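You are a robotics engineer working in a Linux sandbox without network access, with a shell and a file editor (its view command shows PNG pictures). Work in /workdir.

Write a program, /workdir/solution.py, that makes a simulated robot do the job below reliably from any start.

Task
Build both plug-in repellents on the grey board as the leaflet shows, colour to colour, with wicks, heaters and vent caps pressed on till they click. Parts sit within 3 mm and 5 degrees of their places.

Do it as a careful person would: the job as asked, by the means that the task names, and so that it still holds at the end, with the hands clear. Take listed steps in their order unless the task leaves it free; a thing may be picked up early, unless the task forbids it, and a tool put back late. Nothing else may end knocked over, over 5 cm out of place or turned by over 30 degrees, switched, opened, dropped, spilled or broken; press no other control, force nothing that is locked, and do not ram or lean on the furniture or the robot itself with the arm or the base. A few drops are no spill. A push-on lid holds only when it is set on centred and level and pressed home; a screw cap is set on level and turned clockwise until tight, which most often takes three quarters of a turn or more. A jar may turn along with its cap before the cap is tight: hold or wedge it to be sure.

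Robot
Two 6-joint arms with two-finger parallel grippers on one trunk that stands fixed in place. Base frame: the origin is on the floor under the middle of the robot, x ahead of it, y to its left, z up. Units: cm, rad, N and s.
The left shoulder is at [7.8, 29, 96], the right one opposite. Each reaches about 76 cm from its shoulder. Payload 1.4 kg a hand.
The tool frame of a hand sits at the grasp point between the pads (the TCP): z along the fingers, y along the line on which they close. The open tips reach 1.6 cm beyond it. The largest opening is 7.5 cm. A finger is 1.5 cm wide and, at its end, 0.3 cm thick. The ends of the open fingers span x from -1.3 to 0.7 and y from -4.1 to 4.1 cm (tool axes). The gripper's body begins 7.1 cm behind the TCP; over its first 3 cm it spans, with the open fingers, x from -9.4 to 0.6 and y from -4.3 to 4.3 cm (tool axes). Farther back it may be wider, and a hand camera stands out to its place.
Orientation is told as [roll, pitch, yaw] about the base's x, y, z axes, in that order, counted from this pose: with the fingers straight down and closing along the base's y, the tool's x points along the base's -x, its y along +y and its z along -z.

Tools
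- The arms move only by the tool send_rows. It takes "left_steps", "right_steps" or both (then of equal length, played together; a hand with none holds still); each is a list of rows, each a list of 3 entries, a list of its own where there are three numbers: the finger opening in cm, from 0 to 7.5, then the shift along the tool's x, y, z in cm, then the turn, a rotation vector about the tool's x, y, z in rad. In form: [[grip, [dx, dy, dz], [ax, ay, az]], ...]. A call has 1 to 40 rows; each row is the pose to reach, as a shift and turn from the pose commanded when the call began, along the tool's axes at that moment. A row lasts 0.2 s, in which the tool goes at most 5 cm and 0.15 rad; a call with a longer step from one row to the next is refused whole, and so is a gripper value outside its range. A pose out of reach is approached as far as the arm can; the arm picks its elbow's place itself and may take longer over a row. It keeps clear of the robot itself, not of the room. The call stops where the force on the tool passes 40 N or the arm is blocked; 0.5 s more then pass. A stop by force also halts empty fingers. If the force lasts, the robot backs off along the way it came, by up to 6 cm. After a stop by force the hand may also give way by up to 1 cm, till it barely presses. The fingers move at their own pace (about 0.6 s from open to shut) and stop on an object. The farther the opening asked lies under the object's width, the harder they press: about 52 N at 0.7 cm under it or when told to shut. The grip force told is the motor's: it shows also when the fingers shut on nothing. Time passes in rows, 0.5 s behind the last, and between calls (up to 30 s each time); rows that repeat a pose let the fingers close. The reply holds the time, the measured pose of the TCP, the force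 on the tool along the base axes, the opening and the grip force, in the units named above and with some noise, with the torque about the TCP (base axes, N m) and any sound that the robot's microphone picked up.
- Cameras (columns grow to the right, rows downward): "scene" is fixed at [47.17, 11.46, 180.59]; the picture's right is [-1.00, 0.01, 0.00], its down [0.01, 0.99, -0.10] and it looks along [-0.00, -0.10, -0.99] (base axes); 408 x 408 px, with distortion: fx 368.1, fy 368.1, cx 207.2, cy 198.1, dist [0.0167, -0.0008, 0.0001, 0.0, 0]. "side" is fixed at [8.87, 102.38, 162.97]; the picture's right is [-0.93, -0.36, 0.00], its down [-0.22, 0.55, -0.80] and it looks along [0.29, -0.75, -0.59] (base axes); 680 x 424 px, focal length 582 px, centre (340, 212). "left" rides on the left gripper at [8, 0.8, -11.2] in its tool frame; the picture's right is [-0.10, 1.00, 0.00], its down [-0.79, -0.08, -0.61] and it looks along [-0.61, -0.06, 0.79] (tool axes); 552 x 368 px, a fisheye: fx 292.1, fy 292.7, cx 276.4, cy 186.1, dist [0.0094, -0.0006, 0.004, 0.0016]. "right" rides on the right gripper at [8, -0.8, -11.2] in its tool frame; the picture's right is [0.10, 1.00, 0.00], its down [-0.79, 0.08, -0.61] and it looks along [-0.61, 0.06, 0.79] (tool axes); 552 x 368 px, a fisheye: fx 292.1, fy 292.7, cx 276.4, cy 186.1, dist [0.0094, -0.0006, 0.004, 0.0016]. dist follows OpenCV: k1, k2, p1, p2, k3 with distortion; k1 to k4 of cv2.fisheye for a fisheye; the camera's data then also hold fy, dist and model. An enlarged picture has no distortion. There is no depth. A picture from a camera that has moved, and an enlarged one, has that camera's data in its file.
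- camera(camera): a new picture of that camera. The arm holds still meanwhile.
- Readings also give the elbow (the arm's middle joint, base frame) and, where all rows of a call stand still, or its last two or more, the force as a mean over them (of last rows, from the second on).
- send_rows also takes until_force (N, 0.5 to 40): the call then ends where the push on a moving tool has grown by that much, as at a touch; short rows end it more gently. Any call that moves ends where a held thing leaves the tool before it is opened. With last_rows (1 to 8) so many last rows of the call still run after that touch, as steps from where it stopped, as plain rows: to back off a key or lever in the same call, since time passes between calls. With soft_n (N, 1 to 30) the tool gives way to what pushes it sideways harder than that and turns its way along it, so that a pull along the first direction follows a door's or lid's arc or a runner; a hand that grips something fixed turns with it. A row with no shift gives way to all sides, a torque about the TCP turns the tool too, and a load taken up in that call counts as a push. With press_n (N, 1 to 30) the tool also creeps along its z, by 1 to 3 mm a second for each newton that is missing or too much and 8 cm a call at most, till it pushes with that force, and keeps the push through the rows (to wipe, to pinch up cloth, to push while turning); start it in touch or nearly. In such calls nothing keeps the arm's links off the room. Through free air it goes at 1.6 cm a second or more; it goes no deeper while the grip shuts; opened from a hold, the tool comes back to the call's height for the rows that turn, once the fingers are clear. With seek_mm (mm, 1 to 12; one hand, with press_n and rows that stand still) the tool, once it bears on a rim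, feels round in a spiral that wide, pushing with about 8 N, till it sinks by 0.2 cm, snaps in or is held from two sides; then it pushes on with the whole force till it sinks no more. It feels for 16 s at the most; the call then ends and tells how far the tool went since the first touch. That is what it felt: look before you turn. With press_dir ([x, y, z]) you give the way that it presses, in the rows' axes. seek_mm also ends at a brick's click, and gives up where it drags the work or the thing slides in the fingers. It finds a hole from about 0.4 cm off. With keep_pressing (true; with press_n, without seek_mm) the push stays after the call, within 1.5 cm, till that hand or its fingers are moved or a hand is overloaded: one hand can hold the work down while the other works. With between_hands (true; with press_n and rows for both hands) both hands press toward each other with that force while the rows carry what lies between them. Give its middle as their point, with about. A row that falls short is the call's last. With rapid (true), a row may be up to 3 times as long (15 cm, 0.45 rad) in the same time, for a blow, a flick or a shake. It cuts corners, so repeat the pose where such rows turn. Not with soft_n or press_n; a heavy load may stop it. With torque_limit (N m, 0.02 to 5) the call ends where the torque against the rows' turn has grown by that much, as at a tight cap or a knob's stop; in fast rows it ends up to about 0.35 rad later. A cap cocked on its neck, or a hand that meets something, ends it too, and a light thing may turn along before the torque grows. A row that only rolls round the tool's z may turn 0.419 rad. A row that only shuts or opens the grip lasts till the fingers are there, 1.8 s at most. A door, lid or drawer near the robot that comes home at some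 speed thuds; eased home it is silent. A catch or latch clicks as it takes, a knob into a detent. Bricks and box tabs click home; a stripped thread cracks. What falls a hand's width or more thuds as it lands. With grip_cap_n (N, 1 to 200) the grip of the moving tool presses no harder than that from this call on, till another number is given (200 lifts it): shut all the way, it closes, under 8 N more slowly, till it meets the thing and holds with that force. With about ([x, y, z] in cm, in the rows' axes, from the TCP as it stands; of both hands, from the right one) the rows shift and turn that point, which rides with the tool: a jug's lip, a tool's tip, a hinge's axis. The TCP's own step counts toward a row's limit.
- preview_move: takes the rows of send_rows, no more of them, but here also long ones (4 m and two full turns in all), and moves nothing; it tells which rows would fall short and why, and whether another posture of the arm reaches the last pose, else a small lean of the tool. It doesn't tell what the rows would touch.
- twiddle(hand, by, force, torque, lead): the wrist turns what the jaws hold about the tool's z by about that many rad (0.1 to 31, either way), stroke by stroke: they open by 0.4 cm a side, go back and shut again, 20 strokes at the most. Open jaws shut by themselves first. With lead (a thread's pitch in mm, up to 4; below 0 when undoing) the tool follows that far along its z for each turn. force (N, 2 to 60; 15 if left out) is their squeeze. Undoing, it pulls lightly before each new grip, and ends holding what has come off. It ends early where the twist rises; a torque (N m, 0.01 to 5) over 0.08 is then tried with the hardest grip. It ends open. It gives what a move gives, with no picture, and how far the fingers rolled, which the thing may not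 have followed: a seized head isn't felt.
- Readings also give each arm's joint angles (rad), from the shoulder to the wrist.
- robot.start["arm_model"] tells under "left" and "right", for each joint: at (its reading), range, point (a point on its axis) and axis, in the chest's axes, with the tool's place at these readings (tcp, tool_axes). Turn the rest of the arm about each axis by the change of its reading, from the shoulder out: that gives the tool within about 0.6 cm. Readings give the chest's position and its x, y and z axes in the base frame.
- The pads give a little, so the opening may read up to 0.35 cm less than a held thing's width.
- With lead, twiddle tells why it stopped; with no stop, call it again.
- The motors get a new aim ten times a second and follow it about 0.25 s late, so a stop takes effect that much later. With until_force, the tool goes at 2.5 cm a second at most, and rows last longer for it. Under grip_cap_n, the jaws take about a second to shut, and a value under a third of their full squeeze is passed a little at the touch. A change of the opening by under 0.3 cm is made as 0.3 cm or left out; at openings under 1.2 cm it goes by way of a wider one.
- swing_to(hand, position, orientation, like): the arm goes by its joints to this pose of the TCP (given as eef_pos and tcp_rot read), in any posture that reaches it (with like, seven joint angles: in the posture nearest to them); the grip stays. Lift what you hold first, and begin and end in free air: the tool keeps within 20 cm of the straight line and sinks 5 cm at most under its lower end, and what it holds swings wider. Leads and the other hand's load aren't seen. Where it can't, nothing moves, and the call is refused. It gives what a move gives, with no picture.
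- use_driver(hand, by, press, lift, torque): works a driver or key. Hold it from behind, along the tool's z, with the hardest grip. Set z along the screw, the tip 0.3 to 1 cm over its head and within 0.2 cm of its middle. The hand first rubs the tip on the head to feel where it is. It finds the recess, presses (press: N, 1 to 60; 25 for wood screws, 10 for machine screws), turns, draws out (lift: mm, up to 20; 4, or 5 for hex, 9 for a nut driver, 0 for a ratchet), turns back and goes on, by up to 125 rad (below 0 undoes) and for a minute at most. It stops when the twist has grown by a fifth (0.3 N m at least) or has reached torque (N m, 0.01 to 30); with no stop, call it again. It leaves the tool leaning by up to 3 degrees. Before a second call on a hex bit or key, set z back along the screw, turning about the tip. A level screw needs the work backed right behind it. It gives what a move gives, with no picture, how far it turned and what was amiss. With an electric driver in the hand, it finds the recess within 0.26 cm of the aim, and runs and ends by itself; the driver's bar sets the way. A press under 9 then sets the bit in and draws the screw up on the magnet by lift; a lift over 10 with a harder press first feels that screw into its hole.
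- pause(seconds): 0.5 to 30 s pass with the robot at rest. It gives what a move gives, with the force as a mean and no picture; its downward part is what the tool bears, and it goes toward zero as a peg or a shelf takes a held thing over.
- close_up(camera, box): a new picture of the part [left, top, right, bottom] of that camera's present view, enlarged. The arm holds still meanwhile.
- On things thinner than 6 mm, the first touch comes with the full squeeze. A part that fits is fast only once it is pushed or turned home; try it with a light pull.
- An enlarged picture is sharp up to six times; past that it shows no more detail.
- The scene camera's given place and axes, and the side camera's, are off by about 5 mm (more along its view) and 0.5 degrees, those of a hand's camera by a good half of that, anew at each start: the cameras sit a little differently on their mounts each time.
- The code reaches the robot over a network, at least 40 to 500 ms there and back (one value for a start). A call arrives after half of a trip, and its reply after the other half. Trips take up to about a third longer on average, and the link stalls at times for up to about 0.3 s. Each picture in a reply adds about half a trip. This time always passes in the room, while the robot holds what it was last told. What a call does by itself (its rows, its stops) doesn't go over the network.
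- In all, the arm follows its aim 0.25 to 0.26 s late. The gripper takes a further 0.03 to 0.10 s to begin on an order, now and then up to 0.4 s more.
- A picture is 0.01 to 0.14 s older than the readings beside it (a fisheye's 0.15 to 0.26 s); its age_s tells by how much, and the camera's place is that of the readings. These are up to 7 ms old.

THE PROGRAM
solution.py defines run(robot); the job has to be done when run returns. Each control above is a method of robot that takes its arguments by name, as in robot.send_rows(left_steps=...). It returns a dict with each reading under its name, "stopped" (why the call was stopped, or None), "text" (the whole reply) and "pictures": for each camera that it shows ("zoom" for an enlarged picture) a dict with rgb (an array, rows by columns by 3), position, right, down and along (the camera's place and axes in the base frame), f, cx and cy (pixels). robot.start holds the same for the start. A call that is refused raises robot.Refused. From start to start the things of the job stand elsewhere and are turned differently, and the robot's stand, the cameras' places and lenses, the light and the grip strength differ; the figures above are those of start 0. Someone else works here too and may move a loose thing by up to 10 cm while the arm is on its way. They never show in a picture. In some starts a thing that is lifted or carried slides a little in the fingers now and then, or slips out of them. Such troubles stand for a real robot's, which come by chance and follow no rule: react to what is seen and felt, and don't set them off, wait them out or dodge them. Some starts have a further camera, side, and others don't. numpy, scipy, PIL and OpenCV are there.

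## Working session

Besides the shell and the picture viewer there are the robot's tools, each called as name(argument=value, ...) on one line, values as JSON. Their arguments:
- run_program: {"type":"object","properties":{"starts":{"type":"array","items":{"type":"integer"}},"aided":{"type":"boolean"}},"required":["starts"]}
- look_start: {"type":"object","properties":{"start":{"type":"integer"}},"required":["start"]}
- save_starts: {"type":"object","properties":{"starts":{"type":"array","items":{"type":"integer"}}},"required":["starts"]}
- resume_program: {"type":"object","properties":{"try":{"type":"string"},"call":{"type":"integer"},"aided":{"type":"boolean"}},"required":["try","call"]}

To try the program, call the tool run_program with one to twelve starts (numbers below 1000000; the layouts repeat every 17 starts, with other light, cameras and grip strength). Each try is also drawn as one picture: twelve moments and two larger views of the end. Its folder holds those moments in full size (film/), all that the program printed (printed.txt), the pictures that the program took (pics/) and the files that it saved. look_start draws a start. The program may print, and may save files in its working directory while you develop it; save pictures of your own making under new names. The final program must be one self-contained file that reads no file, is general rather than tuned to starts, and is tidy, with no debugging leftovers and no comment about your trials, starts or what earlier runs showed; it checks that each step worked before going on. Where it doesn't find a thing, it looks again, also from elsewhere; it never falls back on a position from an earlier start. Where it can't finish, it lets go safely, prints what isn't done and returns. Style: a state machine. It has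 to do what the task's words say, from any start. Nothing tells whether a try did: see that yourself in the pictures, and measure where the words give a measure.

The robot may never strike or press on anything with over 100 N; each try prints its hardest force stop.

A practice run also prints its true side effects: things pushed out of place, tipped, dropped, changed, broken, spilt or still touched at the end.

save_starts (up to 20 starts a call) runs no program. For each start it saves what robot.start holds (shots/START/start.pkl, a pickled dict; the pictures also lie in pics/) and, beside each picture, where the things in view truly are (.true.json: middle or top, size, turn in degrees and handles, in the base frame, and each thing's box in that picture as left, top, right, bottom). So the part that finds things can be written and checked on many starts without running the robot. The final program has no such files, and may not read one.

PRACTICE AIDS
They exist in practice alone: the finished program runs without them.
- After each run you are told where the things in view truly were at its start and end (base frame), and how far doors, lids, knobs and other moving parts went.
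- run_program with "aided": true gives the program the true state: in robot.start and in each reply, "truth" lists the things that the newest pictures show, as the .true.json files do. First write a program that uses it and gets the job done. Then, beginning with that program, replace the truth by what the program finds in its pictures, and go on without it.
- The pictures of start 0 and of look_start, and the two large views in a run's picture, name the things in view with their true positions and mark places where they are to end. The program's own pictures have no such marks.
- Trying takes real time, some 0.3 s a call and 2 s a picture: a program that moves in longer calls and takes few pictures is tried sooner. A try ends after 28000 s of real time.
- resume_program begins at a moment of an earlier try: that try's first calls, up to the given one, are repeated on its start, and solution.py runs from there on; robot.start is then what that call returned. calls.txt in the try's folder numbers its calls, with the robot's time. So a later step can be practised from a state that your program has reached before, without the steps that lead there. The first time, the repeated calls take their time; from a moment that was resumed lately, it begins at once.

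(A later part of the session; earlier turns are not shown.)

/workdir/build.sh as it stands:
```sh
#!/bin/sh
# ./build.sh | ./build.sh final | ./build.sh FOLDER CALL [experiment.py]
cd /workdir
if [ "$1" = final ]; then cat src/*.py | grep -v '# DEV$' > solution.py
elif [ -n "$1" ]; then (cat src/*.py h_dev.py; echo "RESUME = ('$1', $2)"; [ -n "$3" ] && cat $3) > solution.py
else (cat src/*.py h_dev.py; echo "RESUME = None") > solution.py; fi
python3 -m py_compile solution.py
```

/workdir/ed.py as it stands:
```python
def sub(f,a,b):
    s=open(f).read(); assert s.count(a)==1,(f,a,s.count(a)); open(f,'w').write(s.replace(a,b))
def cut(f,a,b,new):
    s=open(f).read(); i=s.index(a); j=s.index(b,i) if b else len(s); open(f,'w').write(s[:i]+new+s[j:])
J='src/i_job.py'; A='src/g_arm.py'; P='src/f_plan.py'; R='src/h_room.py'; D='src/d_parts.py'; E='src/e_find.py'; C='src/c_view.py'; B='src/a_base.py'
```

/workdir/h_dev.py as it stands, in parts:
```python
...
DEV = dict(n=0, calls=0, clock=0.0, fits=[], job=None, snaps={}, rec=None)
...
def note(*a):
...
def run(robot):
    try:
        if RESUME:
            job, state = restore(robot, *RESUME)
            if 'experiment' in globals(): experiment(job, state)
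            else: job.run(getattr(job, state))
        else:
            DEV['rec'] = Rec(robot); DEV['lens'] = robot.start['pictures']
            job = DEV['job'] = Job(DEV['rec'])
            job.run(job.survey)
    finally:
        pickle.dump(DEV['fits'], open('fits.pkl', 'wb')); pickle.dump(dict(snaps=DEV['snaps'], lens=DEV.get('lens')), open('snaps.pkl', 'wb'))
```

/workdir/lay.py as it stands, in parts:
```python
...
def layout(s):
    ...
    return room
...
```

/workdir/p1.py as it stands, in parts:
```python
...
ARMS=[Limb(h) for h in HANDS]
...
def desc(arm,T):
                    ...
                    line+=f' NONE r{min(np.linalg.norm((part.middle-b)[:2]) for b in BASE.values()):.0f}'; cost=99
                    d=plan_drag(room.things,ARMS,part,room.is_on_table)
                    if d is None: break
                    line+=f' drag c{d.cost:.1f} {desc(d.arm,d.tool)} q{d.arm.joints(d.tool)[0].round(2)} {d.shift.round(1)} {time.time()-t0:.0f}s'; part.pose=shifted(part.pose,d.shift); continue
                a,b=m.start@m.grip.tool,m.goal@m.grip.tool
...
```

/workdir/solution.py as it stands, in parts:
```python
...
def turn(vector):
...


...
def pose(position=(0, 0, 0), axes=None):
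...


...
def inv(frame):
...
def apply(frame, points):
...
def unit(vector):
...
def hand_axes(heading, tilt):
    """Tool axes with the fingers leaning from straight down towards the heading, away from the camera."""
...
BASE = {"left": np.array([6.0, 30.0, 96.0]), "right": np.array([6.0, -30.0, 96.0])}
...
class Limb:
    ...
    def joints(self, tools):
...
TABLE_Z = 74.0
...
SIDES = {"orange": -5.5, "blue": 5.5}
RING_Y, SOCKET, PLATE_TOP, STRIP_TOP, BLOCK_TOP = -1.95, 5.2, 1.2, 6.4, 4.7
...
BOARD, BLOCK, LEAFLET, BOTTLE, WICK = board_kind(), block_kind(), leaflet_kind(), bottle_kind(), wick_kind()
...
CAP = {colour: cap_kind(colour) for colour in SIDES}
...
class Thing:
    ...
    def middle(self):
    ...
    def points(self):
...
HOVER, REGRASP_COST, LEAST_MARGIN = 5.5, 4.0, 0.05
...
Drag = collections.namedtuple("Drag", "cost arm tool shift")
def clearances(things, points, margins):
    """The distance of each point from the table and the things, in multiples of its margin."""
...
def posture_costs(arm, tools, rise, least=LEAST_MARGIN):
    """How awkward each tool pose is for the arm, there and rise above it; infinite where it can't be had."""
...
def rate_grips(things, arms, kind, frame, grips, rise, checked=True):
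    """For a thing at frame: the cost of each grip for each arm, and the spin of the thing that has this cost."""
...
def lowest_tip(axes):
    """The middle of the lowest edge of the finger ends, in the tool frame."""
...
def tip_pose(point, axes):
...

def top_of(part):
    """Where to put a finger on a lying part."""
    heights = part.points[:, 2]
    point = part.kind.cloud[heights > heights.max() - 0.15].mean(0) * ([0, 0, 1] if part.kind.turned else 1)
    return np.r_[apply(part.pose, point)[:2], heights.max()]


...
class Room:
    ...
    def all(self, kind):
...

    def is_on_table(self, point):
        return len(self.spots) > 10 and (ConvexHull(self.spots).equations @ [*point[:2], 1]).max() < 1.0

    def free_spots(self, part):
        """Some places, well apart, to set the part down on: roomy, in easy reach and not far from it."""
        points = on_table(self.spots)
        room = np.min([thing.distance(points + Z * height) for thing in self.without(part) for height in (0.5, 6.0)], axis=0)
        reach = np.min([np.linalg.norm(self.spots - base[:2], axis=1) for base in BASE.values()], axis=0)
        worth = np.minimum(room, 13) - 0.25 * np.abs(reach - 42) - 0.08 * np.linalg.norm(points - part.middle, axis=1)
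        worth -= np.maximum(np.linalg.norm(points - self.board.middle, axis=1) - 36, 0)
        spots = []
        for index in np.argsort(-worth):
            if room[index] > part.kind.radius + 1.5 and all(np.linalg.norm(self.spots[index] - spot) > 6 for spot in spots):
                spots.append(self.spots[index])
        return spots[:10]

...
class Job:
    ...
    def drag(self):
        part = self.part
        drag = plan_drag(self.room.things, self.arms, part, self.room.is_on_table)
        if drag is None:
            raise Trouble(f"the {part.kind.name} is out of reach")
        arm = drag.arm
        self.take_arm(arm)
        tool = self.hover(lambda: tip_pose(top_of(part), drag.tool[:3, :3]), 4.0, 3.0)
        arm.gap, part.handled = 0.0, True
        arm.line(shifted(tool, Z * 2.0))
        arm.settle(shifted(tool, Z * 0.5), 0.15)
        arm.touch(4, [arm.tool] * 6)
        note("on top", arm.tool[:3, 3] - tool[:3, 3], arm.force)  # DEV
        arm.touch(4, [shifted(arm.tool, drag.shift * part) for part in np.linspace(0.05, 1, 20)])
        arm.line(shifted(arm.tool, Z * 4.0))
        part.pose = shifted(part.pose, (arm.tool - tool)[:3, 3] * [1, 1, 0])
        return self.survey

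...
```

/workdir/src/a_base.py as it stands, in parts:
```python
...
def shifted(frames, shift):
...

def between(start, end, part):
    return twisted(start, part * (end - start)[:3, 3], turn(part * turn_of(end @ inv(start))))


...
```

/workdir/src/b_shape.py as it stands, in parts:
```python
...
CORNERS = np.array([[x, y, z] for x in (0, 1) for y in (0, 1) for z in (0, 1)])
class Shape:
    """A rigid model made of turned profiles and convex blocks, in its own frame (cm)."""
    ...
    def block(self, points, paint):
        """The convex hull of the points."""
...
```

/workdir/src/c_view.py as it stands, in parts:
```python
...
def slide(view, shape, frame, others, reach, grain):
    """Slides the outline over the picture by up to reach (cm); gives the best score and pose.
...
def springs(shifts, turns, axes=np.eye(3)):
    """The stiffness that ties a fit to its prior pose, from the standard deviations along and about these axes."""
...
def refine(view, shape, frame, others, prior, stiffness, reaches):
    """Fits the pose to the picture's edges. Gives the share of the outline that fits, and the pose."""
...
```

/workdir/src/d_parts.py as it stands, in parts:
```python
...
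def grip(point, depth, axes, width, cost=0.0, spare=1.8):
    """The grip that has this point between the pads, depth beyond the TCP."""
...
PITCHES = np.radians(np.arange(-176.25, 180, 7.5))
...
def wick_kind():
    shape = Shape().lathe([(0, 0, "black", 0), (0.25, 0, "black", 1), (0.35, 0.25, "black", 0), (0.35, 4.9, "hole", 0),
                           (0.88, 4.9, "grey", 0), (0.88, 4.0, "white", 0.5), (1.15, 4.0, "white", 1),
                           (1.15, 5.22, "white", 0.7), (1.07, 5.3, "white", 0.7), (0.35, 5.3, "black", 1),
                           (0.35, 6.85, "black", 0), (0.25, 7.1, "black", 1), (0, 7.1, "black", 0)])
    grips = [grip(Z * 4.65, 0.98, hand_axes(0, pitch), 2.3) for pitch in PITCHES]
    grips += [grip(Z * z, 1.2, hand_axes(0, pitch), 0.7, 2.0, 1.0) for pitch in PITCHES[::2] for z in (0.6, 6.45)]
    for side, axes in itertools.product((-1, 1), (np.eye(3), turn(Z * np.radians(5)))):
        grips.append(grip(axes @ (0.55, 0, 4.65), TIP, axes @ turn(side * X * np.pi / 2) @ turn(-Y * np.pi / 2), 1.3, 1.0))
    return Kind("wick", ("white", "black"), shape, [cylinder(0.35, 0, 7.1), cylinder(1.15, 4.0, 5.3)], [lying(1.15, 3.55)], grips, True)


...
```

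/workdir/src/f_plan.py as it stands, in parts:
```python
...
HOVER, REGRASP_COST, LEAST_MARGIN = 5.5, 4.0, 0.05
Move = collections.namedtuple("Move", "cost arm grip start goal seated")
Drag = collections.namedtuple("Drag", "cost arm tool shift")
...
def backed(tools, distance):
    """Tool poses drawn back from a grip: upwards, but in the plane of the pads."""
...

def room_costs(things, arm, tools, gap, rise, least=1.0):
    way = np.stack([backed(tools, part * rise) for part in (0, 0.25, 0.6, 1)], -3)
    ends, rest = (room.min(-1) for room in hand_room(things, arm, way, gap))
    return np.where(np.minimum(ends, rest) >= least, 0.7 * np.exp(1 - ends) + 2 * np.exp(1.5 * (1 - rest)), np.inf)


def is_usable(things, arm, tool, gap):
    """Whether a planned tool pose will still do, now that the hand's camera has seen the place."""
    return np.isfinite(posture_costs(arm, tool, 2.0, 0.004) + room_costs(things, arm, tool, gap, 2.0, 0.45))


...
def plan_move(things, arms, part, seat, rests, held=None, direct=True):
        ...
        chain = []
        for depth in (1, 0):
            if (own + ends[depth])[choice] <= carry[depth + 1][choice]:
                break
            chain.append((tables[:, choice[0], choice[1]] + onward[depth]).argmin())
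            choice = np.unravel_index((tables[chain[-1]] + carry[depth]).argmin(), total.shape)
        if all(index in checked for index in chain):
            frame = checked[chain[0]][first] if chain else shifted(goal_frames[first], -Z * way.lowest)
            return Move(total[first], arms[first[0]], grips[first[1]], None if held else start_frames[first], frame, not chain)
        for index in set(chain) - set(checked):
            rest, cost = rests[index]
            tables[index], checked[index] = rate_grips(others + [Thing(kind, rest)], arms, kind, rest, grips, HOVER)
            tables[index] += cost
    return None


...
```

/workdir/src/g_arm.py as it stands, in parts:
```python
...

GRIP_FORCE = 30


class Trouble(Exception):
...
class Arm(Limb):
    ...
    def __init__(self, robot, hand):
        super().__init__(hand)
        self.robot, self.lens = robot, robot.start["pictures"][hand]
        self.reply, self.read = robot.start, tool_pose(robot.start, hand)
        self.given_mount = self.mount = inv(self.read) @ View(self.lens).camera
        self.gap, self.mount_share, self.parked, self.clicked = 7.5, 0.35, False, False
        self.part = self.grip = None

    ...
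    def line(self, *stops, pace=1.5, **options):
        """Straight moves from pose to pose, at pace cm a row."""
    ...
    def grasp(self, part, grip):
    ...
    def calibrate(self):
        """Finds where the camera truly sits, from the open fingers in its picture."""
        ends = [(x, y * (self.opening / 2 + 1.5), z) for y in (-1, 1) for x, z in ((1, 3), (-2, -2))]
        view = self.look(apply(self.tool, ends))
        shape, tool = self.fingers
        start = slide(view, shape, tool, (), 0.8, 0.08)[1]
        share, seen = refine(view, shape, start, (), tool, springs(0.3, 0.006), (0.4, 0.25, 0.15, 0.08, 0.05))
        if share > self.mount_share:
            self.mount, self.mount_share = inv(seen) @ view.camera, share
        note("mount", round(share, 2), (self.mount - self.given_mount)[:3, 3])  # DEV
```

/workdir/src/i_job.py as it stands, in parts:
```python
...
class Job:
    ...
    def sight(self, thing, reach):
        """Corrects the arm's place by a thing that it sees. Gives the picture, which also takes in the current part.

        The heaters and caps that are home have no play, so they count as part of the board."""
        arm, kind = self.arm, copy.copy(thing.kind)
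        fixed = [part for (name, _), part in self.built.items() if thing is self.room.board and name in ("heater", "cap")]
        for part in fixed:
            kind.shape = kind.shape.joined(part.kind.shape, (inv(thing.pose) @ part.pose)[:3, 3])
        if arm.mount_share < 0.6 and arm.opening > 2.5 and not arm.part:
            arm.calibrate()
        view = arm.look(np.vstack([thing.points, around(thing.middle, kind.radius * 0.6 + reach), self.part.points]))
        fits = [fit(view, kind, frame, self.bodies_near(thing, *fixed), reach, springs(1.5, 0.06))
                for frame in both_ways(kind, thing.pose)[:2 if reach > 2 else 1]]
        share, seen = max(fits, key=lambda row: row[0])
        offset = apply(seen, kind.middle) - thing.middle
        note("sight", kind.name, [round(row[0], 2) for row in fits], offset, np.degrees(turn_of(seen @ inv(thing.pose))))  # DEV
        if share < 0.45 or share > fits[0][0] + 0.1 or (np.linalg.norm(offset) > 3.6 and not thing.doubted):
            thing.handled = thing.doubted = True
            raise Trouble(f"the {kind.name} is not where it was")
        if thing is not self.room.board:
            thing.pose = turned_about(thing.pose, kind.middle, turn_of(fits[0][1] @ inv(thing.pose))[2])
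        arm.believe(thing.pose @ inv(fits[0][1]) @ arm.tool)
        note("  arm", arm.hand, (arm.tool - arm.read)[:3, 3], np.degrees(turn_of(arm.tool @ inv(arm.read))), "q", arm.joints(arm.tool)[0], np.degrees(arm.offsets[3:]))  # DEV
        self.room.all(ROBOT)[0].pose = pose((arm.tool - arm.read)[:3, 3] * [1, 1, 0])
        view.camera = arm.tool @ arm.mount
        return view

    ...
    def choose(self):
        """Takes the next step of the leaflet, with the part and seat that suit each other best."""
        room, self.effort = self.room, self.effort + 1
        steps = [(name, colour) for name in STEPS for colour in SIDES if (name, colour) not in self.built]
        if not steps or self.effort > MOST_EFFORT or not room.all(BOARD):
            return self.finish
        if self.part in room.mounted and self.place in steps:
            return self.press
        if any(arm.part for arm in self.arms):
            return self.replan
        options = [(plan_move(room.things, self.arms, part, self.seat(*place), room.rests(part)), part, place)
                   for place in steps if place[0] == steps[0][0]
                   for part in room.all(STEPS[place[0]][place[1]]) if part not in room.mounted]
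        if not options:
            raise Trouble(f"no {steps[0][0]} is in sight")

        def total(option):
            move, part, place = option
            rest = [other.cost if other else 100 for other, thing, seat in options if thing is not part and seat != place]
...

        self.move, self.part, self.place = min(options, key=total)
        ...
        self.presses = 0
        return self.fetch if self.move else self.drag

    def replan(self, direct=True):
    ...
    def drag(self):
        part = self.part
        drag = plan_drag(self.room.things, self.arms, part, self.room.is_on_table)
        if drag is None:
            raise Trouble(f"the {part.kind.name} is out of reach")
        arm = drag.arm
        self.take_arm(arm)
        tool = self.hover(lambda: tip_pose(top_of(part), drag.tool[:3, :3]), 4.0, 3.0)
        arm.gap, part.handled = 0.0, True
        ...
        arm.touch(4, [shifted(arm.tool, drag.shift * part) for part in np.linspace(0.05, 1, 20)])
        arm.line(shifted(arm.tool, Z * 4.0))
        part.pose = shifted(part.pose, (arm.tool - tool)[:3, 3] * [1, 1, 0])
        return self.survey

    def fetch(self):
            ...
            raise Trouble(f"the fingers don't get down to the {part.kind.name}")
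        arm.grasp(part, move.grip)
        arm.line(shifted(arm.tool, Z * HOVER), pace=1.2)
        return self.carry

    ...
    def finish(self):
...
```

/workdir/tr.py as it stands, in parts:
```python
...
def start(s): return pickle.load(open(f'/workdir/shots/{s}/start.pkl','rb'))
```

```bash
cd /workdir && python3 - <<'E'
from ed import *
cut(A,"        shape, tool = self.fingers\n","        if share > self.mount_share:",'''        (shape, tool), axes, behind = self.fingers, view.camera[:3, :3], [(BACKDROP, view.camera)]
        starts = [slide(view, shape, shifted(tool, farther * axes[:, 2]), behind, 0.8, 0.08)[1]
                  for farther in (0, 0.6, -0.6, 1.2, -1.2)]
        share, seen = best_of(refine(view, shape, start, behind, tool, springs((0.3, 0.3, 0.7), 0.005, axes),
                                     (0.3, 0.2, 0.12, 0.08, 0.05)) for start in starts)
''')
sub(A,"self.gap, self.mount_share, self.parked, self.clicked = 7.5, 0.35, False, False","self.gap, self.mount_share, self.parked, self.clicked = 7.5, 0.65, False, False")
sub(A,"GRIP_FORCE = 30\n",'GRIP_FORCE = 30\nBACKDROP = Shape().block(CORNERS * [400, 400, 1] + [-200, -200, 30], "unknown")\n')
sub(J,"arm.mount_share < 0.6 and","arm.mount_share < 0.8 and")
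sub(B,'''def between(start, end, part):''','''def best_of(rows):
    """The row that has the highest first entry."""
    return max(rows, key=lambda row: row[0])


def between(start, end, part):''')
sub(D,"for pitch in PITCHES[::2] for z in (0.6, 6.45)]","for pitch in PITCHES for z in (0.7, 6.6)]")
sub(P,'''def room_costs(things, arm, tools, gap, rise, least=1.0):
''','''def room_costs(things, arm, tools, gap, rise, least=0.5):
    """How cramped each tool pose is, and the way up from it. With less than enough room it is a last resort."""
''')
sub(P,'''    return np.where(np.minimum(ends, rest) >= least, 0.7 * np.exp(1 - ends) + 2 * np.exp(1.5 * (1 - rest)), np.inf)''',
'''    room = np.minimum(ends, rest)
    cost = 0.7 * np.exp(1 - ends) + 2 * np.exp(1.5 * (1 - rest)) + (room < 1) * (6 + 20 * (1 - room))
    return np.where(room >= least, cost, np.inf)''')
sub(P,"room_costs(things, arm, tool, gap, 2.0, 0.45)","room_costs(things, arm, tool, gap, 2.0, 0.25)")
sub(J,'''        arm.grasp(part, move.grip)
''','''        if move.grip.width < 1.0:
            arm.line(backed(tool, -0.4), pace=0.3)
        arm.grasp(part, move.grip)
''')
E
grep -n "key=lambda row: row\[0\])" src/*.py; time ONLY=3.5 python3 p1.py 5 8 10 11 13
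```

```text
src/a_base.py:82:    return max(rows, key=lambda row: row[0])
src/f_plan.py:172:        best = max(best, (worth, corners), key=lambda row: row[0])
src/f_plan.py:200:            best = min(best, (cost.min(), arm, tools[chosen[cost.argmin()]]), key=lambda row: row[0])
src/h_room.py:50:        score, frame = max((paints.polish(kind, start, 2.5, known) for start in both_ways(kind, frame)), key=lambda row: row[0])
src/i_job.py:17:        best = max(best, refine(view, kind.shape, start, others, frame, stiffness, steps), key=lambda row: row[0])
src/i_job.py:23:            best = max(best, refine(view, kind.shape, start, others, frame, stiffness, steps[3:]), key=lambda row: row[0])
src/i_job.py:99:        share, seen = max(fits, key=lambda row: row[0])
src/i_job.py:124:                best = max(best, (share, seen), key=lambda row: row[0])
layout 5
  wick o: [l c4.1 w0.7 r58 h103 t-26 b-11 m0.20 > r41 h-2 t64 b-0 m0.43 way 25] press l r42 h-3 t12 b0 m0.81
layout 8
  wick b: [l c9.7 w0.7 r58 h42 t26 b-11 m0.31 > r55 h1 t26 b-0 m0.56 way 16] [r c1.6 w2.3 r30 h-75 t-34 b-0 m0.69 > r58 h-16 t56 b0 m1.10 way 24] press l r43 h3 t12 b0 m0.78
  heater o: [l c8.3 w5.0 r67 h-18 t52 b0 m0.23 > r55 h-14 t52 b0 m1.15 way 15] [r c0.9 w3.6 r43 h75 t26 b0 m0.69 > r54 h6 t26 b0 m0.55 way 10] press r r54 h4 t21 b-0 m0.24
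  cap o: NONE r71 drag c4.5 r70 h-60 t35 b45 m0.15 q[ 0.14  1.38  0.73  0.07 -0.05  0.75] [-7.5 -2.7  0. ] 3s [l c1.3 w4.2 r62 h-4 t41 b-0 m0.38 > r52 h10 t41 b0 m1.22 way 12] press l r53 h-2 t21 b0 m0.29
layout 10
  wick o: [l c7.0 w2.3 r58 h2 t26 b-0 m0.22 > r53 h0 t26 b-0 m0.72 way 20] [r c1.5 w2.3 r30 h-86 t-26 b-0 m0.93 > r57 h-33 t64 b0 m0.74 way 23] press l r44 h4 t12 b0 m0.77
  heater o: [l c7.0 w5.0 r64 h-20 t52 b0 m0.49 > r39 h-35 t52 b0 m0.66 way 15] [l c0.6 w3.6 r42 h-53 t-4 b0 m0.50 > r43 h93 t-4 b-0 m0.57 way 27] press l r43 h-1 t12 b0 m0.72
  cap b: [r c4.0 w4.2 r25 h80 t49 b0 m0.18 > r63 h-4 t49 b-0 m0.52 way 18] press l r54 h-7 t24 b0 m0.30
  cap o: NONE r70 drag c5.1 r69 h-24 t50 b19 m0.07 q[-0.01  1.43  0.57  0.23 -0.02  0.25] [-8.4  7.1  0. ] 4s [l c1.3 w4.2 r62 h5 t41 b0 m0.44 > r43 h-2 t41 b0 m0.91 way 11] press l r44 h4 t12 b0 m0.64
layout 11
  wick o: [l c19.5 w0.7 r35 h-76 t18 b-21 m0.48 > r51 h98 t18 b-11 m0.37 way 37] [l c1.8 w2.3 r51 h96 t-26 b-0 m0.23 > r51 h20 t64 b0 m0.84 way 22] press l r52 h-37 t18 b0 m0.27
  wick b: NONE r72 drag c18.1 r72 h72 t25 b-54 m0.06 q[-0.06  1.49  0.55  0.1   0.06 -1.01] [-9.7 10.1  0. ] 1s [l c8.5 w0.7 r59 h-56 t33 b12 m0.36 > r53 h3 t34 b-0 m1.00 way 21] [r c1.3 w2.3 r28 h-77 t-26 b-0 m0.86 > r65 h-12 t64 b0 m0.83 way 25] press l r45 h4 t12 b0 m0.74
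  heater b: [r c5.8 w5.0 r42 h90 t53 b0 m0.09 > r65 h-34 t53 b0 m0.19 way 23] press l r41 h-22 t12 b-0 m0.75
  heater o: [l c7.7 w5.0 r63 h-16 t45 b0 m0.38 > r36 h-45 t45 b0 m0.72 way 13] [r c1.3 w3.6 r37 h12 t34 b0 m0.74 > r57 h-13 t34 b-0 m0.48 way 9] press l r50 h-13 t12 b-0 m0.28
layout 13
  wick o: [r c6.3 w2.3 r30 h-13 t4 b0 m0.95 > r43 h23 t4 b0 m0.75 way 12] [l c1.7 w2.3 r34 h-54 t-26 b0 m0.48 > r53 h4 t64 b-0 m0.80 way 21] press l r54 h1 t21 b-0 m0.27
  cap o: NONE r75 drag c8.8 r73 h90 t-0 b-63 m0.08 q[ 0.13  1.56  0.59 -0.1   0.07 -1.53] [-13.2   4.8   0. ] 1s [l c1.3 w4.2 r61 h0 t41 b0 m0.49 > r54 h4 t41 b0 m1.11 way 10] press l r54 h-9 t24 b0 m0.29
real	3m8.039s
user	4m45.562s
sys	0m9.916s
```

```bash
cd /workdir && python3 - <<'E'
from ed import *
cut(P,"def top_of(part):",None,'''def finger_spots(part):
    """Where a finger can bear on a part that lies on the table: on its top, and on the long end of a wick."""
    heights = part.points[:, 2]
    top = part.kind.cloud[heights > heights.max() - 0.15].mean(0) * ([0, 0, 1] if part.kind.turned else 1)
    spots = [(top, heights.max())] + [(Z * 0.8, TABLE_Z + 0.8)] * (part.kind is WICK)
    return [np.r_[apply(part.pose, point)[:2], height] for point, height in spots if height < TABLE_Z + 4]


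def finger_poses(arm, spot, axis):
    """Tool poses, with costs, that put the finger ends on a spot: with an edge across the axis of a part that rolls."""
    bearing, tools, costs = math.atan2(*(spot - BASE[arm.hand])[1::-1]), [], []
    for heading, tilt, roll in itertools.product((-12, 0, 12), np.arange(5, 72, 2.5), range(-105, 106, 15)):
        axes = hand_axes(bearing + math.radians(heading), math.radians(tilt)) @ turn(Z * math.radians(roll))
        is_banked = abs(axes[2, 1]) > abs(axes[2, 0])
        edge, tip = axes[:, 0 if is_banked else 1], lowest_tip(axes)
        tools.append(pose(spot, axes) @ pose(-tip * [0 if is_banked and axis.any() else 1, 1, 1]))
        costs.append(4 * (edge @ axis) ** 2 + 4 * edge[2] ** 2 * axis.any())
    tools = np.array(tools)
    costs = costs + 0.3 * posture_costs(arm, tools, 3.0, 0.008)
    return tools[np.isfinite(costs)], costs[np.isfinite(costs)]


def plan_drag(things, arms, part, overhang):
    """How to draw a part, with the shut fingers on it, to where it can be gripped. One that rolls goes along its axis."""
    kind, best = part.kind, Drag(np.inf, None, None, None)
    others = [thing for thing in things if thing is not part]
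    axis = part.pose[:3, 2] * [1, 1, 0] * (kind.turned and abs(part.pose[2, 2]) < 0.5)
    ways = [unit(axis), -unit(axis)] if axis.any() else [turn(Z * angle) @ X for angle in np.radians(range(0, 360, 20))]
    starts = []
    for arm, spot in itertools.product(arms, finger_spots(part)):
        tools, costs = finger_poses(arm, spot, axis)
        if len(tools):
            costs = costs + room_costs(others, arm, tools, 0.0, 3.0)
            starts += [(arm, tools[index], costs[index]) for index in np.argsort(costs)[:25] if np.isfinite(costs[index])]
    for way, length in itertools.product(ways, (4, 6, 8, 11, 14)) if starts else ():
        shift = length * way
        room = clearances(others, part.points + Z + np.linspace(0, 1, 9)[:, None, None] * shift, 0.9).min(1)
        if overhang(part.middle + shift) > max(overhang(part.middle) + 0.5, 1.0) or room.min() < min(room[0] - 0.3, 1):
            continue
        end = Thing(kind, shifted(part.pose, shift))
        onward = 0.15 * length + 2 * rate_grips(others + [end], arms, kind, end.pose, kind.grips, HOVER)[0].min()
        for arm, tool, cost in starts:
            if onward + cost < best.cost:
                tools = shifted(np.array([tool] * 3), np.outer((0.3, 0.65, 1), shift))
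                cost += onward + (0.3 * posture_costs(arm, tools, 3.0, 0.008) + room_costs(others, arm, tools, 0.0, 3.0)).max()
                best = min(best, Drag(cost, arm, inv(part.pose) @ tool, shift), key=lambda row: row.cost)
    return best if best.arm else None
''')
cut(R,"    def is_on_table(self, point):","    def free_spots",'''    def overhang(self, point):
        """How far a point lies beyond the roomy places of the table."""
        return (ConvexHull(self.spots).equations @ [*point[:2], 1]).max() if len(self.spots) > 10 else 0.0

''')
sub(J,"self.room.is_on_table)","self.room.overhang)")
sub(J,"lambda: tip_pose(top_of(part), drag.tool[:3, :3])","lambda: part.pose @ drag.tool")
sub('p1.py',"room.is_on_table)","room.overhang)")
sub('p1.py',"{desc(d.arm,d.tool)} q{d.arm.joints(d.tool)[0].round(2)}","{desc(d.arm,part.pose@d.tool)} q{d.arm.joints(part.pose@d.tool)[0].round(2)}")
sub('h_dev.py',"            job.run(job.survey)\n","            if 'experiment' in globals(): experiment(job, None)\n            else: job.run(job.survey)\n")
sub('build.sh','''elif [ -n "$1" ]''','''elif [ "$1" = exp ]; then (cat src/*.py h_dev.py; echo "RESUME = None"; cat $2) > solution.py
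elif [ -n "$1" ]''')
E
cat > p5.py <<'E'
from p1 import *
for s in (8,10,11,13):
    room=layout(s); B=room.board
    for b,c in zip(room.all(BOTTLE),SIDES): b.pose=B.pose@pose((SIDES[c],RING_Y,PLATE_TOP))
    for p in (room.all(WICK) if s==11 else room.all(CAP['orange'])):
        t0=time.time(); d=plan_drag(room.things,ARMS,p,room.overhang)
        print(s,p.kind.name,p.middle.round(1),d and (d.arm.hand,round(d.cost,1),desc(d.arm,p.pose@d.tool),d.arm.joints(p.pose@d.tool)[0].round(2),d.shift.round(1),d.tool[:3,3].round(1)),'%.1fs'%(time.time()-t0))
E
python3 p5.py
```

```text
8 cap [75.5 43.5 74.8] ('left', np.float64(4.5), 'r70 h-71 t34 b43 m0.13', array([0.18, 1.39, 0.68, 0.16, 0.16, 0.91]), array([-7.5, -2.7,  0. ]), array([-0.2,  0.9,  3.1])) 2.3s
10 cap [76.3 30.8 74.8] ('left', np.float64(6.0), 'r69 h80 t11 b-49 m0.17', array([ 0.09,  1.37,  0.75,  0.14,  0.06, -1.26]), array([-8.4,  7.1,  0. ]), array([ 1.1, -0.1,  3. ])) 1.6s
11 wick [77.5 21.2 75.2] ('left', np.float64(19.0), 'r69 h57 t33 b-40 m0.08', array([-0.04,  1.43,  0.6 ,  0.24,  0.04, -0.75]), array([-9.7, 10.1, -0. ]), array([-1.1, -0.4,  0. ])) 1.0s
11 wick [26.9  3.3 75.2] ('right', np.float64(3.1), 'r39 h-3 t5 b1 m0.85', array([ 1.  ,  0.73,  1.64,  0.69, -0.02,  0.04]), array([-3. , -2.6,  0. ]), array([-2.8, -0.1,  4.2])) 4.9s
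13 cap [80.5 33.4 74.8] ('left', np.float64(11.7), 'r74 h111 t-12 b-54 m0.05', array([ 0.05,  1.56,  0.51,  0.12, -0.17, -1.95]), array([-10.7,   9. ,   0. ]), array([0.3, 1.1, 3. ])) 0.7s
```

```bash
cd /workdir && python3 - <<'E'
from ed import *
sub(P,'"cost arm grip start goal seated")','"cost arm grip start goal seated awkwardness")')
sub(P,'''            return Move(total[first], arms[first[0]], grips[first[1]], None if held else start_frames[first], frame, not chain)''',
'''            return Move(total[first], arms[first[0]], grips[first[1]], None if held else start_frames[first], frame,
                        not chain, start[first])''')
sub(J,"        return self.fetch if self.move else self.drag\n","        return self.fetch if self.move and self.move.awkwardness < 8 else self.drag\n")
sub(J,'''        part = self.part
        drag = plan_drag(self.room.things, self.arms, part, self.room.overhang)
''','''        """Draws a part that is hard to grip to a better place."""
        part = self.part
        drag = plan_drag(self.room.things, self.arms, part, self.room.overhang)
        if self.move and (drag is None or drag.cost > self.move.awkwardness):
            return self.fetch
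''')
sub(J,"        arm = drag.arm\n","        arm = drag.arm\n        note('drag', arm.hand, round(drag.cost, 1), part.middle, drag.shift)  # DEV\n")
sub(J,'''        arm.line(shifted(arm.tool, Z * 4.0))
        part.pose = shifted(part.pose, (arm''','''        note("dragged", arm.tool[:3, 3] - tool[:3, 3], arm.force, arm.reply["stopped"])  # DEV
        arm.line(shifted(arm.tool, Z * 4.0))
        part.pose = shifted(part.pose, (arm''')
E
cat > x6.py <<'E'
def experiment(job, state):
    state = job.survey
    def steps(state, until):
        while state and not until(state):
            note("state", state.__name__)
            try: state = state()
            except job.failures as t:
                note("TROUBLE", t); job.effort += 2; state = job.recover if job.effort < 10 else None
        return state
    steps(state, lambda s: s.__name__ == 'choose')
    far = lambda p: min(np.linalg.norm((p.middle - b)[:2]) for b in BASE.values())
    if max(far(w) for w in job.room.all(WICK)) > 69:
        steps(job.choose, lambda s: len(job.built) == 2 and s.__name__ == 'choose')
        parts = sorted(job.room.all(WICK), key=far)[::-1]
    else: parts = job.room.all(CAP['orange'])
    for p in parts:
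        job.part, job.move, job.place = p, None, (p.kind.name, 'orange')
        steps(job.drag, lambda s: s.__name__ == 'choose')
        note('after', [(t.kind.name, t.middle) for t in job.room.all(p.kind)])
    job.finish()
E
./build.sh exp x6.py
```

```text
(no output)
```

run_program(starts=[59,44,47,28])

```text
start 59: the program ran to its end; ended at 63 s after 29 calls; force stops 0; side effects: none; picture: runs/023_start59/film.png
truly, at the start (base frame, cm): repellent board middle [47.7, 7.9, 77.2], turned 132.0 degrees; refill bottle middle [61.7, 20.9, 76.7], turned 22.0 degrees; refill bottle middle [47.0, -27.1, 76.7], turned 153.0 degrees; wick plug middle [58.6, 31.3, 75.1], turned 7.0 degrees; orange heater middle [74.5, 22.8, 79.7], turned -137.0 degrees; orange vent cap middle [75.5, 43.5, 74.8], turned 86.0 degrees; wick plug middle [64.6, 12.7, 75.1], turned -161.0 degrees; blue heater middle [43.6, -7.9, 79.7], turned -133.0 degrees; blue vent cap middle [29.4, 5.0, 74.8], turned 145.0 degrees; parts block middle [41.3, -5.7, 76.3], turned -133.0 degrees; pink gift box lid flap middle [10.0, -31.5, 74.1], turned to 0.0 degrees (shut 90.0, open 0.0)
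truly, at the end (base frame, cm): repellent board middle [47.7, 7.9, 77.2], turned 132.0 degrees; refill bottle middle [61.7, 20.9, 76.7], turned 22.0 degrees; refill bottle middle [47.0, -27.1, 76.7], turned 153.0 degrees; wick plug middle [58.6, 31.3, 75.1], turned 7.0 degrees; orange heater middle [74.5, 22.8, 79.7], turned -137.0 degrees; orange vent cap middle [69.2, 41.6, 74.8], turned 88.0 degrees; wick plug middle [64.6, 12.7, 75.1], turned -161.0 degrees; blue heater middle [43.6, -7.9, 79.7], turned -133.0 degrees; blue vent cap middle [29.4, 5.0, 74.8], turned 145.0 degrees; leaflet middle [11.4, -65.1, 87.3], turned -135.0 degrees; pink gift box right back ear middle [5.1, -52.3, 74.1], turned to 0.0 degrees (shut 90.0, open 0.0); pink gift box right lid wing middle [11.2, -44.8, 74.1], turned to 0.0 degrees (shut 90.0, open 0.0); pink gift box right side middle [-1.8, -59.2, 74.1], turned to 0.0 degrees (shut 90.0, open 0.0); pink gift box back wall middle [-2.8, -44.3, 74.1], turned to -0.0 degrees (shut 90.0, open 0.0); pink gift box lid middle [3.7, -37.7, 74.1], turned to 0.0 degrees (shut 90.0, open 0.0); pink gift box middle [-9.8, -51.2, 74.1], turned -45.0 degrees
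truly, parts that move: pink gift box lid flap turns from 90 (shut) to 0 (open) degrees: 0 at the start, 0 to 0 on the way, 0 at the end; pink gift box right lid wing turns from 90 (shut) to 0 (open) degrees: 0 at the start, 0 to 0 on the way, 0 at the end; pink gift box front wall turns from 90 (shut) to 0 (open) degrees: -0 at the start, -0 to -0 on the way, -0 at the end; pink gift box left side turns from 90 (shut) to 0 (open) degrees: 0 at the start, 0 to 0 on the way, 0 at the end; pink gift box wall top turns from 90 (shut) to 0 (open) degrees: -0 at the start, -0 to -0 on the way, -0 at the end; pink gift box right back ear turns from 90 (shut) to 0 (open) degrees: 0 at the start, 0 to 0 on the way, 0 at the end; pink gift box right side turns from 90 (shut) to 0 (open) degrees: 0 at the start, 0 to 0 on the way, 0 at the end; pink gift box back wall turns from 90 (shut) to 0 (open) degrees: -0 at the start, -0 to -0 on the way, -0 at the end
Not done: orange bottle, blue bottle, orange wick, blue wick, orange heater, blue heater, orange cap, blue cap

start 44: the program ran to its end; ended at 54 s after 32 calls; force stops 0; side effects: none; picture: runs/023_start44/film.png
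truly, at the start (base frame, cm): repellent board middle [51.3, 12.4, 77.2], turned -16.0 degrees; refill bottle middle [56.5, 28.0, 76.7], turned 113.0 degrees; refill bottle middle [42.9, -30.4, 76.7], turned -34.0 degrees; wick plug middle [63.2, 34.5, 75.1], turned -173.0 degrees; orange heater middle [71.2, 19.5, 79.7], turned -142.0 degrees; orange vent cap middle [76.3, 30.8, 74.8], turned 162.0 degrees; wick plug middle [33.8, -19.5, 75.1], turned 98.0 degrees; blue heater middle [39.6, -6.1, 79.7], turned -119.0 degrees; blue vent cap middle [22.1, -10.8, 74.8], turned 58.0 degrees; parts block middle [36.8, -4.5, 76.3], turned -119.0 degrees; pink gift box lid flap middle [10.0, -31.5, 74.1], turned to 0.0 degrees (shut 90.0, open 0.0); pink gift box right lid wing middle [11.2, -44.8, 74.1], turned to 0.0 degrees (shut 90.0, open 0.0); leaflet middle [68.2, -8.7, 87.3], turned -136.0 degrees
truly, at the end (base frame, cm): repellent board middle [51.3, 12.4, 77.2], turned -16.0 degrees; refill bottle middle [56.5, 28.0, 76.7], turned 113.0 degrees; refill bottle middle [42.9, -30.4, 76.7], turned -34.0 degrees; wick plug middle [63.2, 34.5, 75.1], turned -173.0 degrees; orange heater middle [71.2, 19.5, 79.7], turned -142.0 degrees; orange vent cap middle [76.3, 30.9, 74.8], turned 162.0 degrees; wick plug middle [33.8, -19.5, 75.1], turned 98.0 degrees; blue heater middle [39.6, -6.1, 79.7], turned -119.0 degrees; blue vent cap middle [22.1, -10.8, 74.8], turned 58.0 degrees; leaflet middle [11.4, -65.1, 87.3], turned -135.0 degrees; pink gift box right back ear middle [5.1, -52.3, 74.1], turned to 0.0 degrees (shut 90.0, open 0.0); pink gift box right lid wing middle [11.2, -44.8, 74.1], turned to 0.0 degrees (shut 90.0, open 0.0); pink gift box back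 wall middle [-2.9, -44.3, 74.1], turned to -0.0 degrees (shut 90.0, open 0.0); pink gift box right side middle [-1.8, -59.2, 74.1], turned to 0.0 degrees (shut 90.0, open 0.0); pink gift box lid middle [3.7, -37.7, 74.1], turned to 0.0 degrees (shut 90.0, open 0.0); pink gift box middle [-9.8, -51.2, 74.1], turned -45.0 degrees
truly, parts that move: pink gift box lid flap turns from 90 (shut) to 0 (open) degrees: 0 at the start, 0 to 0 on the way, 0 at the end; pink gift box right lid wing turns from 90 (shut) to 0 (open) degrees: 0 at the start, 0 to 0 on the way, 0 at the end; pink gift box right back ear turns from 90 (shut) to 0 (open) degrees: 0 at the start, 0 to 0 on the way, 0 at the end; pink gift box right side turns from 90 (shut) to 0 (open) degrees: 0 at the start, 0 to 0 on the way, 0 at the end; pink gift box front wall turns from 90 (shut) to 0 (open) degrees: -0 at the start, -0 to -0 on the way, -0 at the end; pink gift box right front ear turns from 90 (shut) to 0 (open) degrees: -0 at the start, -0 to -0 on the way, -0 at the end; pink gift box back wall turns from 90 (shut) to 0 (open) degrees: -0 at the start, -0 to -0 on the way, -0 at the end; pink gift box lid turns from 90 (shut) to 0 (open) degrees: 0 at the start, 0 to 0 on the way, 0 at the end
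Not done: orange bottle, blue bottle, orange wick, blue wick, orange heater, blue heater, orange cap, blue cap

start 47: the program ran to its end; ended at 31 s after 15 calls; force stops 0; side effects: none; picture: runs/023_start47/film.png
truly, at the start (base frame, cm): repellent board middle [53.9, 5.1, 77.2], turned -137.0 degrees; refill bottle middle [47.0, 20.3, 76.7], turned -162.0 degrees; refill bottle middle [44.4, -26.5, 76.7], turned -156.0 degrees; wick plug middle [42.3, 8.4, 75.1], turned 21.0 degrees; orange heater middle [69.8, 20.2, 79.7], turned -144.0 degrees; orange vent cap middle [80.5, 33.4, 74.8], turned 148.0 degrees; wick plug middle [32.5, -14.0, 75.1], turned 19.0 degrees; blue heater middle [44.0, -7.2, 79.7], turned -135.0 degrees; blue vent cap middle [29.8, -3.7, 74.8], turned 153.0 degrees; parts block middle [41.7, -4.9, 76.3], turned -135.0 degrees; pink gift box lid flap middle [10.0, -31.5, 74.1], turned to 0.0 degrees (shut 90.0, open 0.0); leaflet middle [69.8, -6.2, 87.3], turned -133.0 degrees; pink gift box right lid wing middle [11.2, -44.8, 74.1], turned to 0.0 degrees (shut 90.0, open 0.0)
truly, at the end (base frame, cm): repellent board middle [53.9, 5.1, 77.2], turned -137.0 degrees; refill bottle middle [47.0, 20.3, 76.7], turned -162.0 degrees; refill bottle middle [44.4, -26.5, 76.7], turned -156.0 degrees; wick plug middle [42.3, 8.4, 75.1], turned 21.0 degrees; orange heater middle [69.8, 20.2, 79.7], turned -144.0 degrees; orange vent cap middle [80.5, 33.4, 74.8], turned 148.0 degrees; wick plug middle [32.5, -14.0, 75.1], turned 19.0 degrees; blue heater middle [44.0, -7.2, 79.7], turned -135.0 degrees; blue vent cap middle [29.8, -3.7, 74.8], turned 153.0 degrees; leaflet middle [11.4, -65.1, 87.3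], turned -135.0 degrees; pink gift box right back ear middle [5.1, -52.3, 74.1], turned to 0.0 degrees (shut 90.0, open 0.0); pink gift box right side middle [-1.8, -59.2, 74.1], turned to 0.0 degrees (shut 90.0, open 0.0); pink gift box right lid wing middle [11.2, -44.8, 74.1], turned to 0.0 degrees (shut 90.0, open 0.0); pink gift box back wall middle [-2.9, -44.3, 74.1], turned to -0.0 degrees (shut 90.0, open 0.0); pink gift box middle [-9.8, -51.2, 74.1], turned -45.0 degrees; pink gift box lid middle [3.7, -37.7, 74.1], turned to 0.0 degrees (shut 90.0, open 0.0)
truly, parts that move: pink gift box lid flap turns from 90 (shut) to 0 (open) degrees: 0 at the start, 0 to 0 on the way, 0 at the end; pink gift box right lid wing turns from 90 (shut) to 0 (open) degrees: 0 at the start, 0 to 0 on the way, 0 at the end; pink gift box right side turns from 90 (shut) to 0 (open) degrees: 0 at the start, 0 to 0 on the way, 0 at the end; pink gift box front wall turns from 90 (shut) to 0 (open) degrees: -0 at the start, -0 to -0 on the way, -0 at the end; pink gift box left side turns from 90 (shut) to 0 (open) degrees: 0 at the start, 0 to 0 on the way, 0 at the end; pink gift box right front ear turns from 90 (shut) to 0 (open) degrees: -0 at the start, -0 to -0 on the way, -0 at the end; pink gift box right back ear turns from 90 (shut) to 0 (open) degrees: 0 at the start, 0 to 0 on the way, 0 at the end; pink gift box back wall turns from 90 (shut) to 0 (open) degrees: -0 at the start, -0 to -0 on the way, -0 at the end
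Not done: orange bottle, blue bottle, orange wick, blue wick, orange heater, blue heater, orange cap, blue cap

start 28: the program ran to its end; ended at 159 s after 75 calls; force stops 0; side effects: none; picture: runs/023_start28/film.png
truly, at the start (base frame, cm): repellent board middle [49.8, 13.5, 77.2], turned 117.0 degrees; refill bottle middle [71.1, 29.4, 76.7], turned -127.0 degrees; refill bottle middle [47.0, -23.2, 76.7], turned -6.0 degrees; wick plug middle [77.5, 21.1, 75.1], turned 134.0 degrees; orange heater middle [69.7, 17.3, 79.7], turned -141.0 degrees; orange vent cap middle [72.3, 39.1, 74.8], turned -130.0 degrees; wick plug middle [26.9, 3.2, 75.1], turned 131.0 degrees; blue heater middle [38.5, -3.1, 79.7], turned -126.0 degrees; blue vent cap middle [30.2, -11.2, 74.8], turned 94.0 degrees; parts block middle [35.9, -1.3, 76.3], turned -126.0 degrees; pink gift box lid flap middle [10.0, -31.5, 74.1], turned to 0.0 degrees (shut 90.0, open 0.0); pink gift box lid middle [3.7, -37.7, 74.1], turned to 0.0 degrees (shut 90.0, open 0.0)
truly, at the end (base frame, cm): repellent board middle [49.8, 13.5, 77.2], turned 117.0 degrees; refill bottle middle [49.0, 19.3, 77.9], turned -123.0 degrees; refill bottle middle [54.1, 9.5, 77.9], turned -11.0 degrees; wick plug middle [77.5, 21.1, 75.1], turned 134.0 degrees; orange heater middle [69.7, 17.3, 79.7], turned -141.0 degrees; orange vent cap middle [72.3, 39.1, 74.8], turned -130.0 degrees; wick plug middle [27.2, 3.4, 75.2], turned 136.0 degrees; blue heater middle [38.5, -3.1, 79.7], turned -126.0 degrees; blue vent cap middle [30.2, -11.2, 74.8], turned 94.0 degrees; leaflet middle [11.4, -65.1, 87.3], turned -135.0 degrees; pink gift box right back ear middle [5.1, -52.3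, 74.1], turned to 0.0 degrees (shut 90.0, open 0.0); pink gift box right lid wing middle [11.2, -44.8, 74.1], turned to 0.0 degrees (shut 90.0, open 0.0); pink gift box back wall middle [-2.9, -44.3, 74.1], turned to -0.0 degrees (shut 90.0, open 0.0); pink gift box lid middle [3.7, -37.7, 74.1], turned to 0.0 degrees (shut 90.0, open 0.0); pink gift box right side middle [-1.8, -59.2, 74.1], turned to 0.0 degrees (shut 90.0, open 0.0); pink gift box middle [-9.8, -51.2, 74.1], turned -45.0 degrees
truly, parts that move: pink gift box lid flap turns from 90 (shut) to 0 (open) degrees: 0 at the start, 0 to 0 on the way, 0 at the end; pink gift box lid turns from 90 (shut) to 0 (open) degrees: 0 at the start, 0 to 0 on the way, 0 at the end; pink gift box right lid wing turns from 90 (shut) to 0 (open) degrees: 0 at the start, 0 to 0 on the way, 0 at the end; pink gift box right back ear turns from 90 (shut) to 0 (open) degrees: 0 at the start, 0 to 0 on the way, 0 at the end; pink gift box back wall turns from 90 (shut) to 0 (open) degrees: -0 at the start, -0 to -0 on the way, -0 at the end; pink gift box right side turns from 90 (shut) to 0 (open) degrees: 0 at the start, 0 to 0 on the way, 0 at the end
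Not done: orange wick, blue wick, orange heater, blue heater, orange cap, blue cap
```

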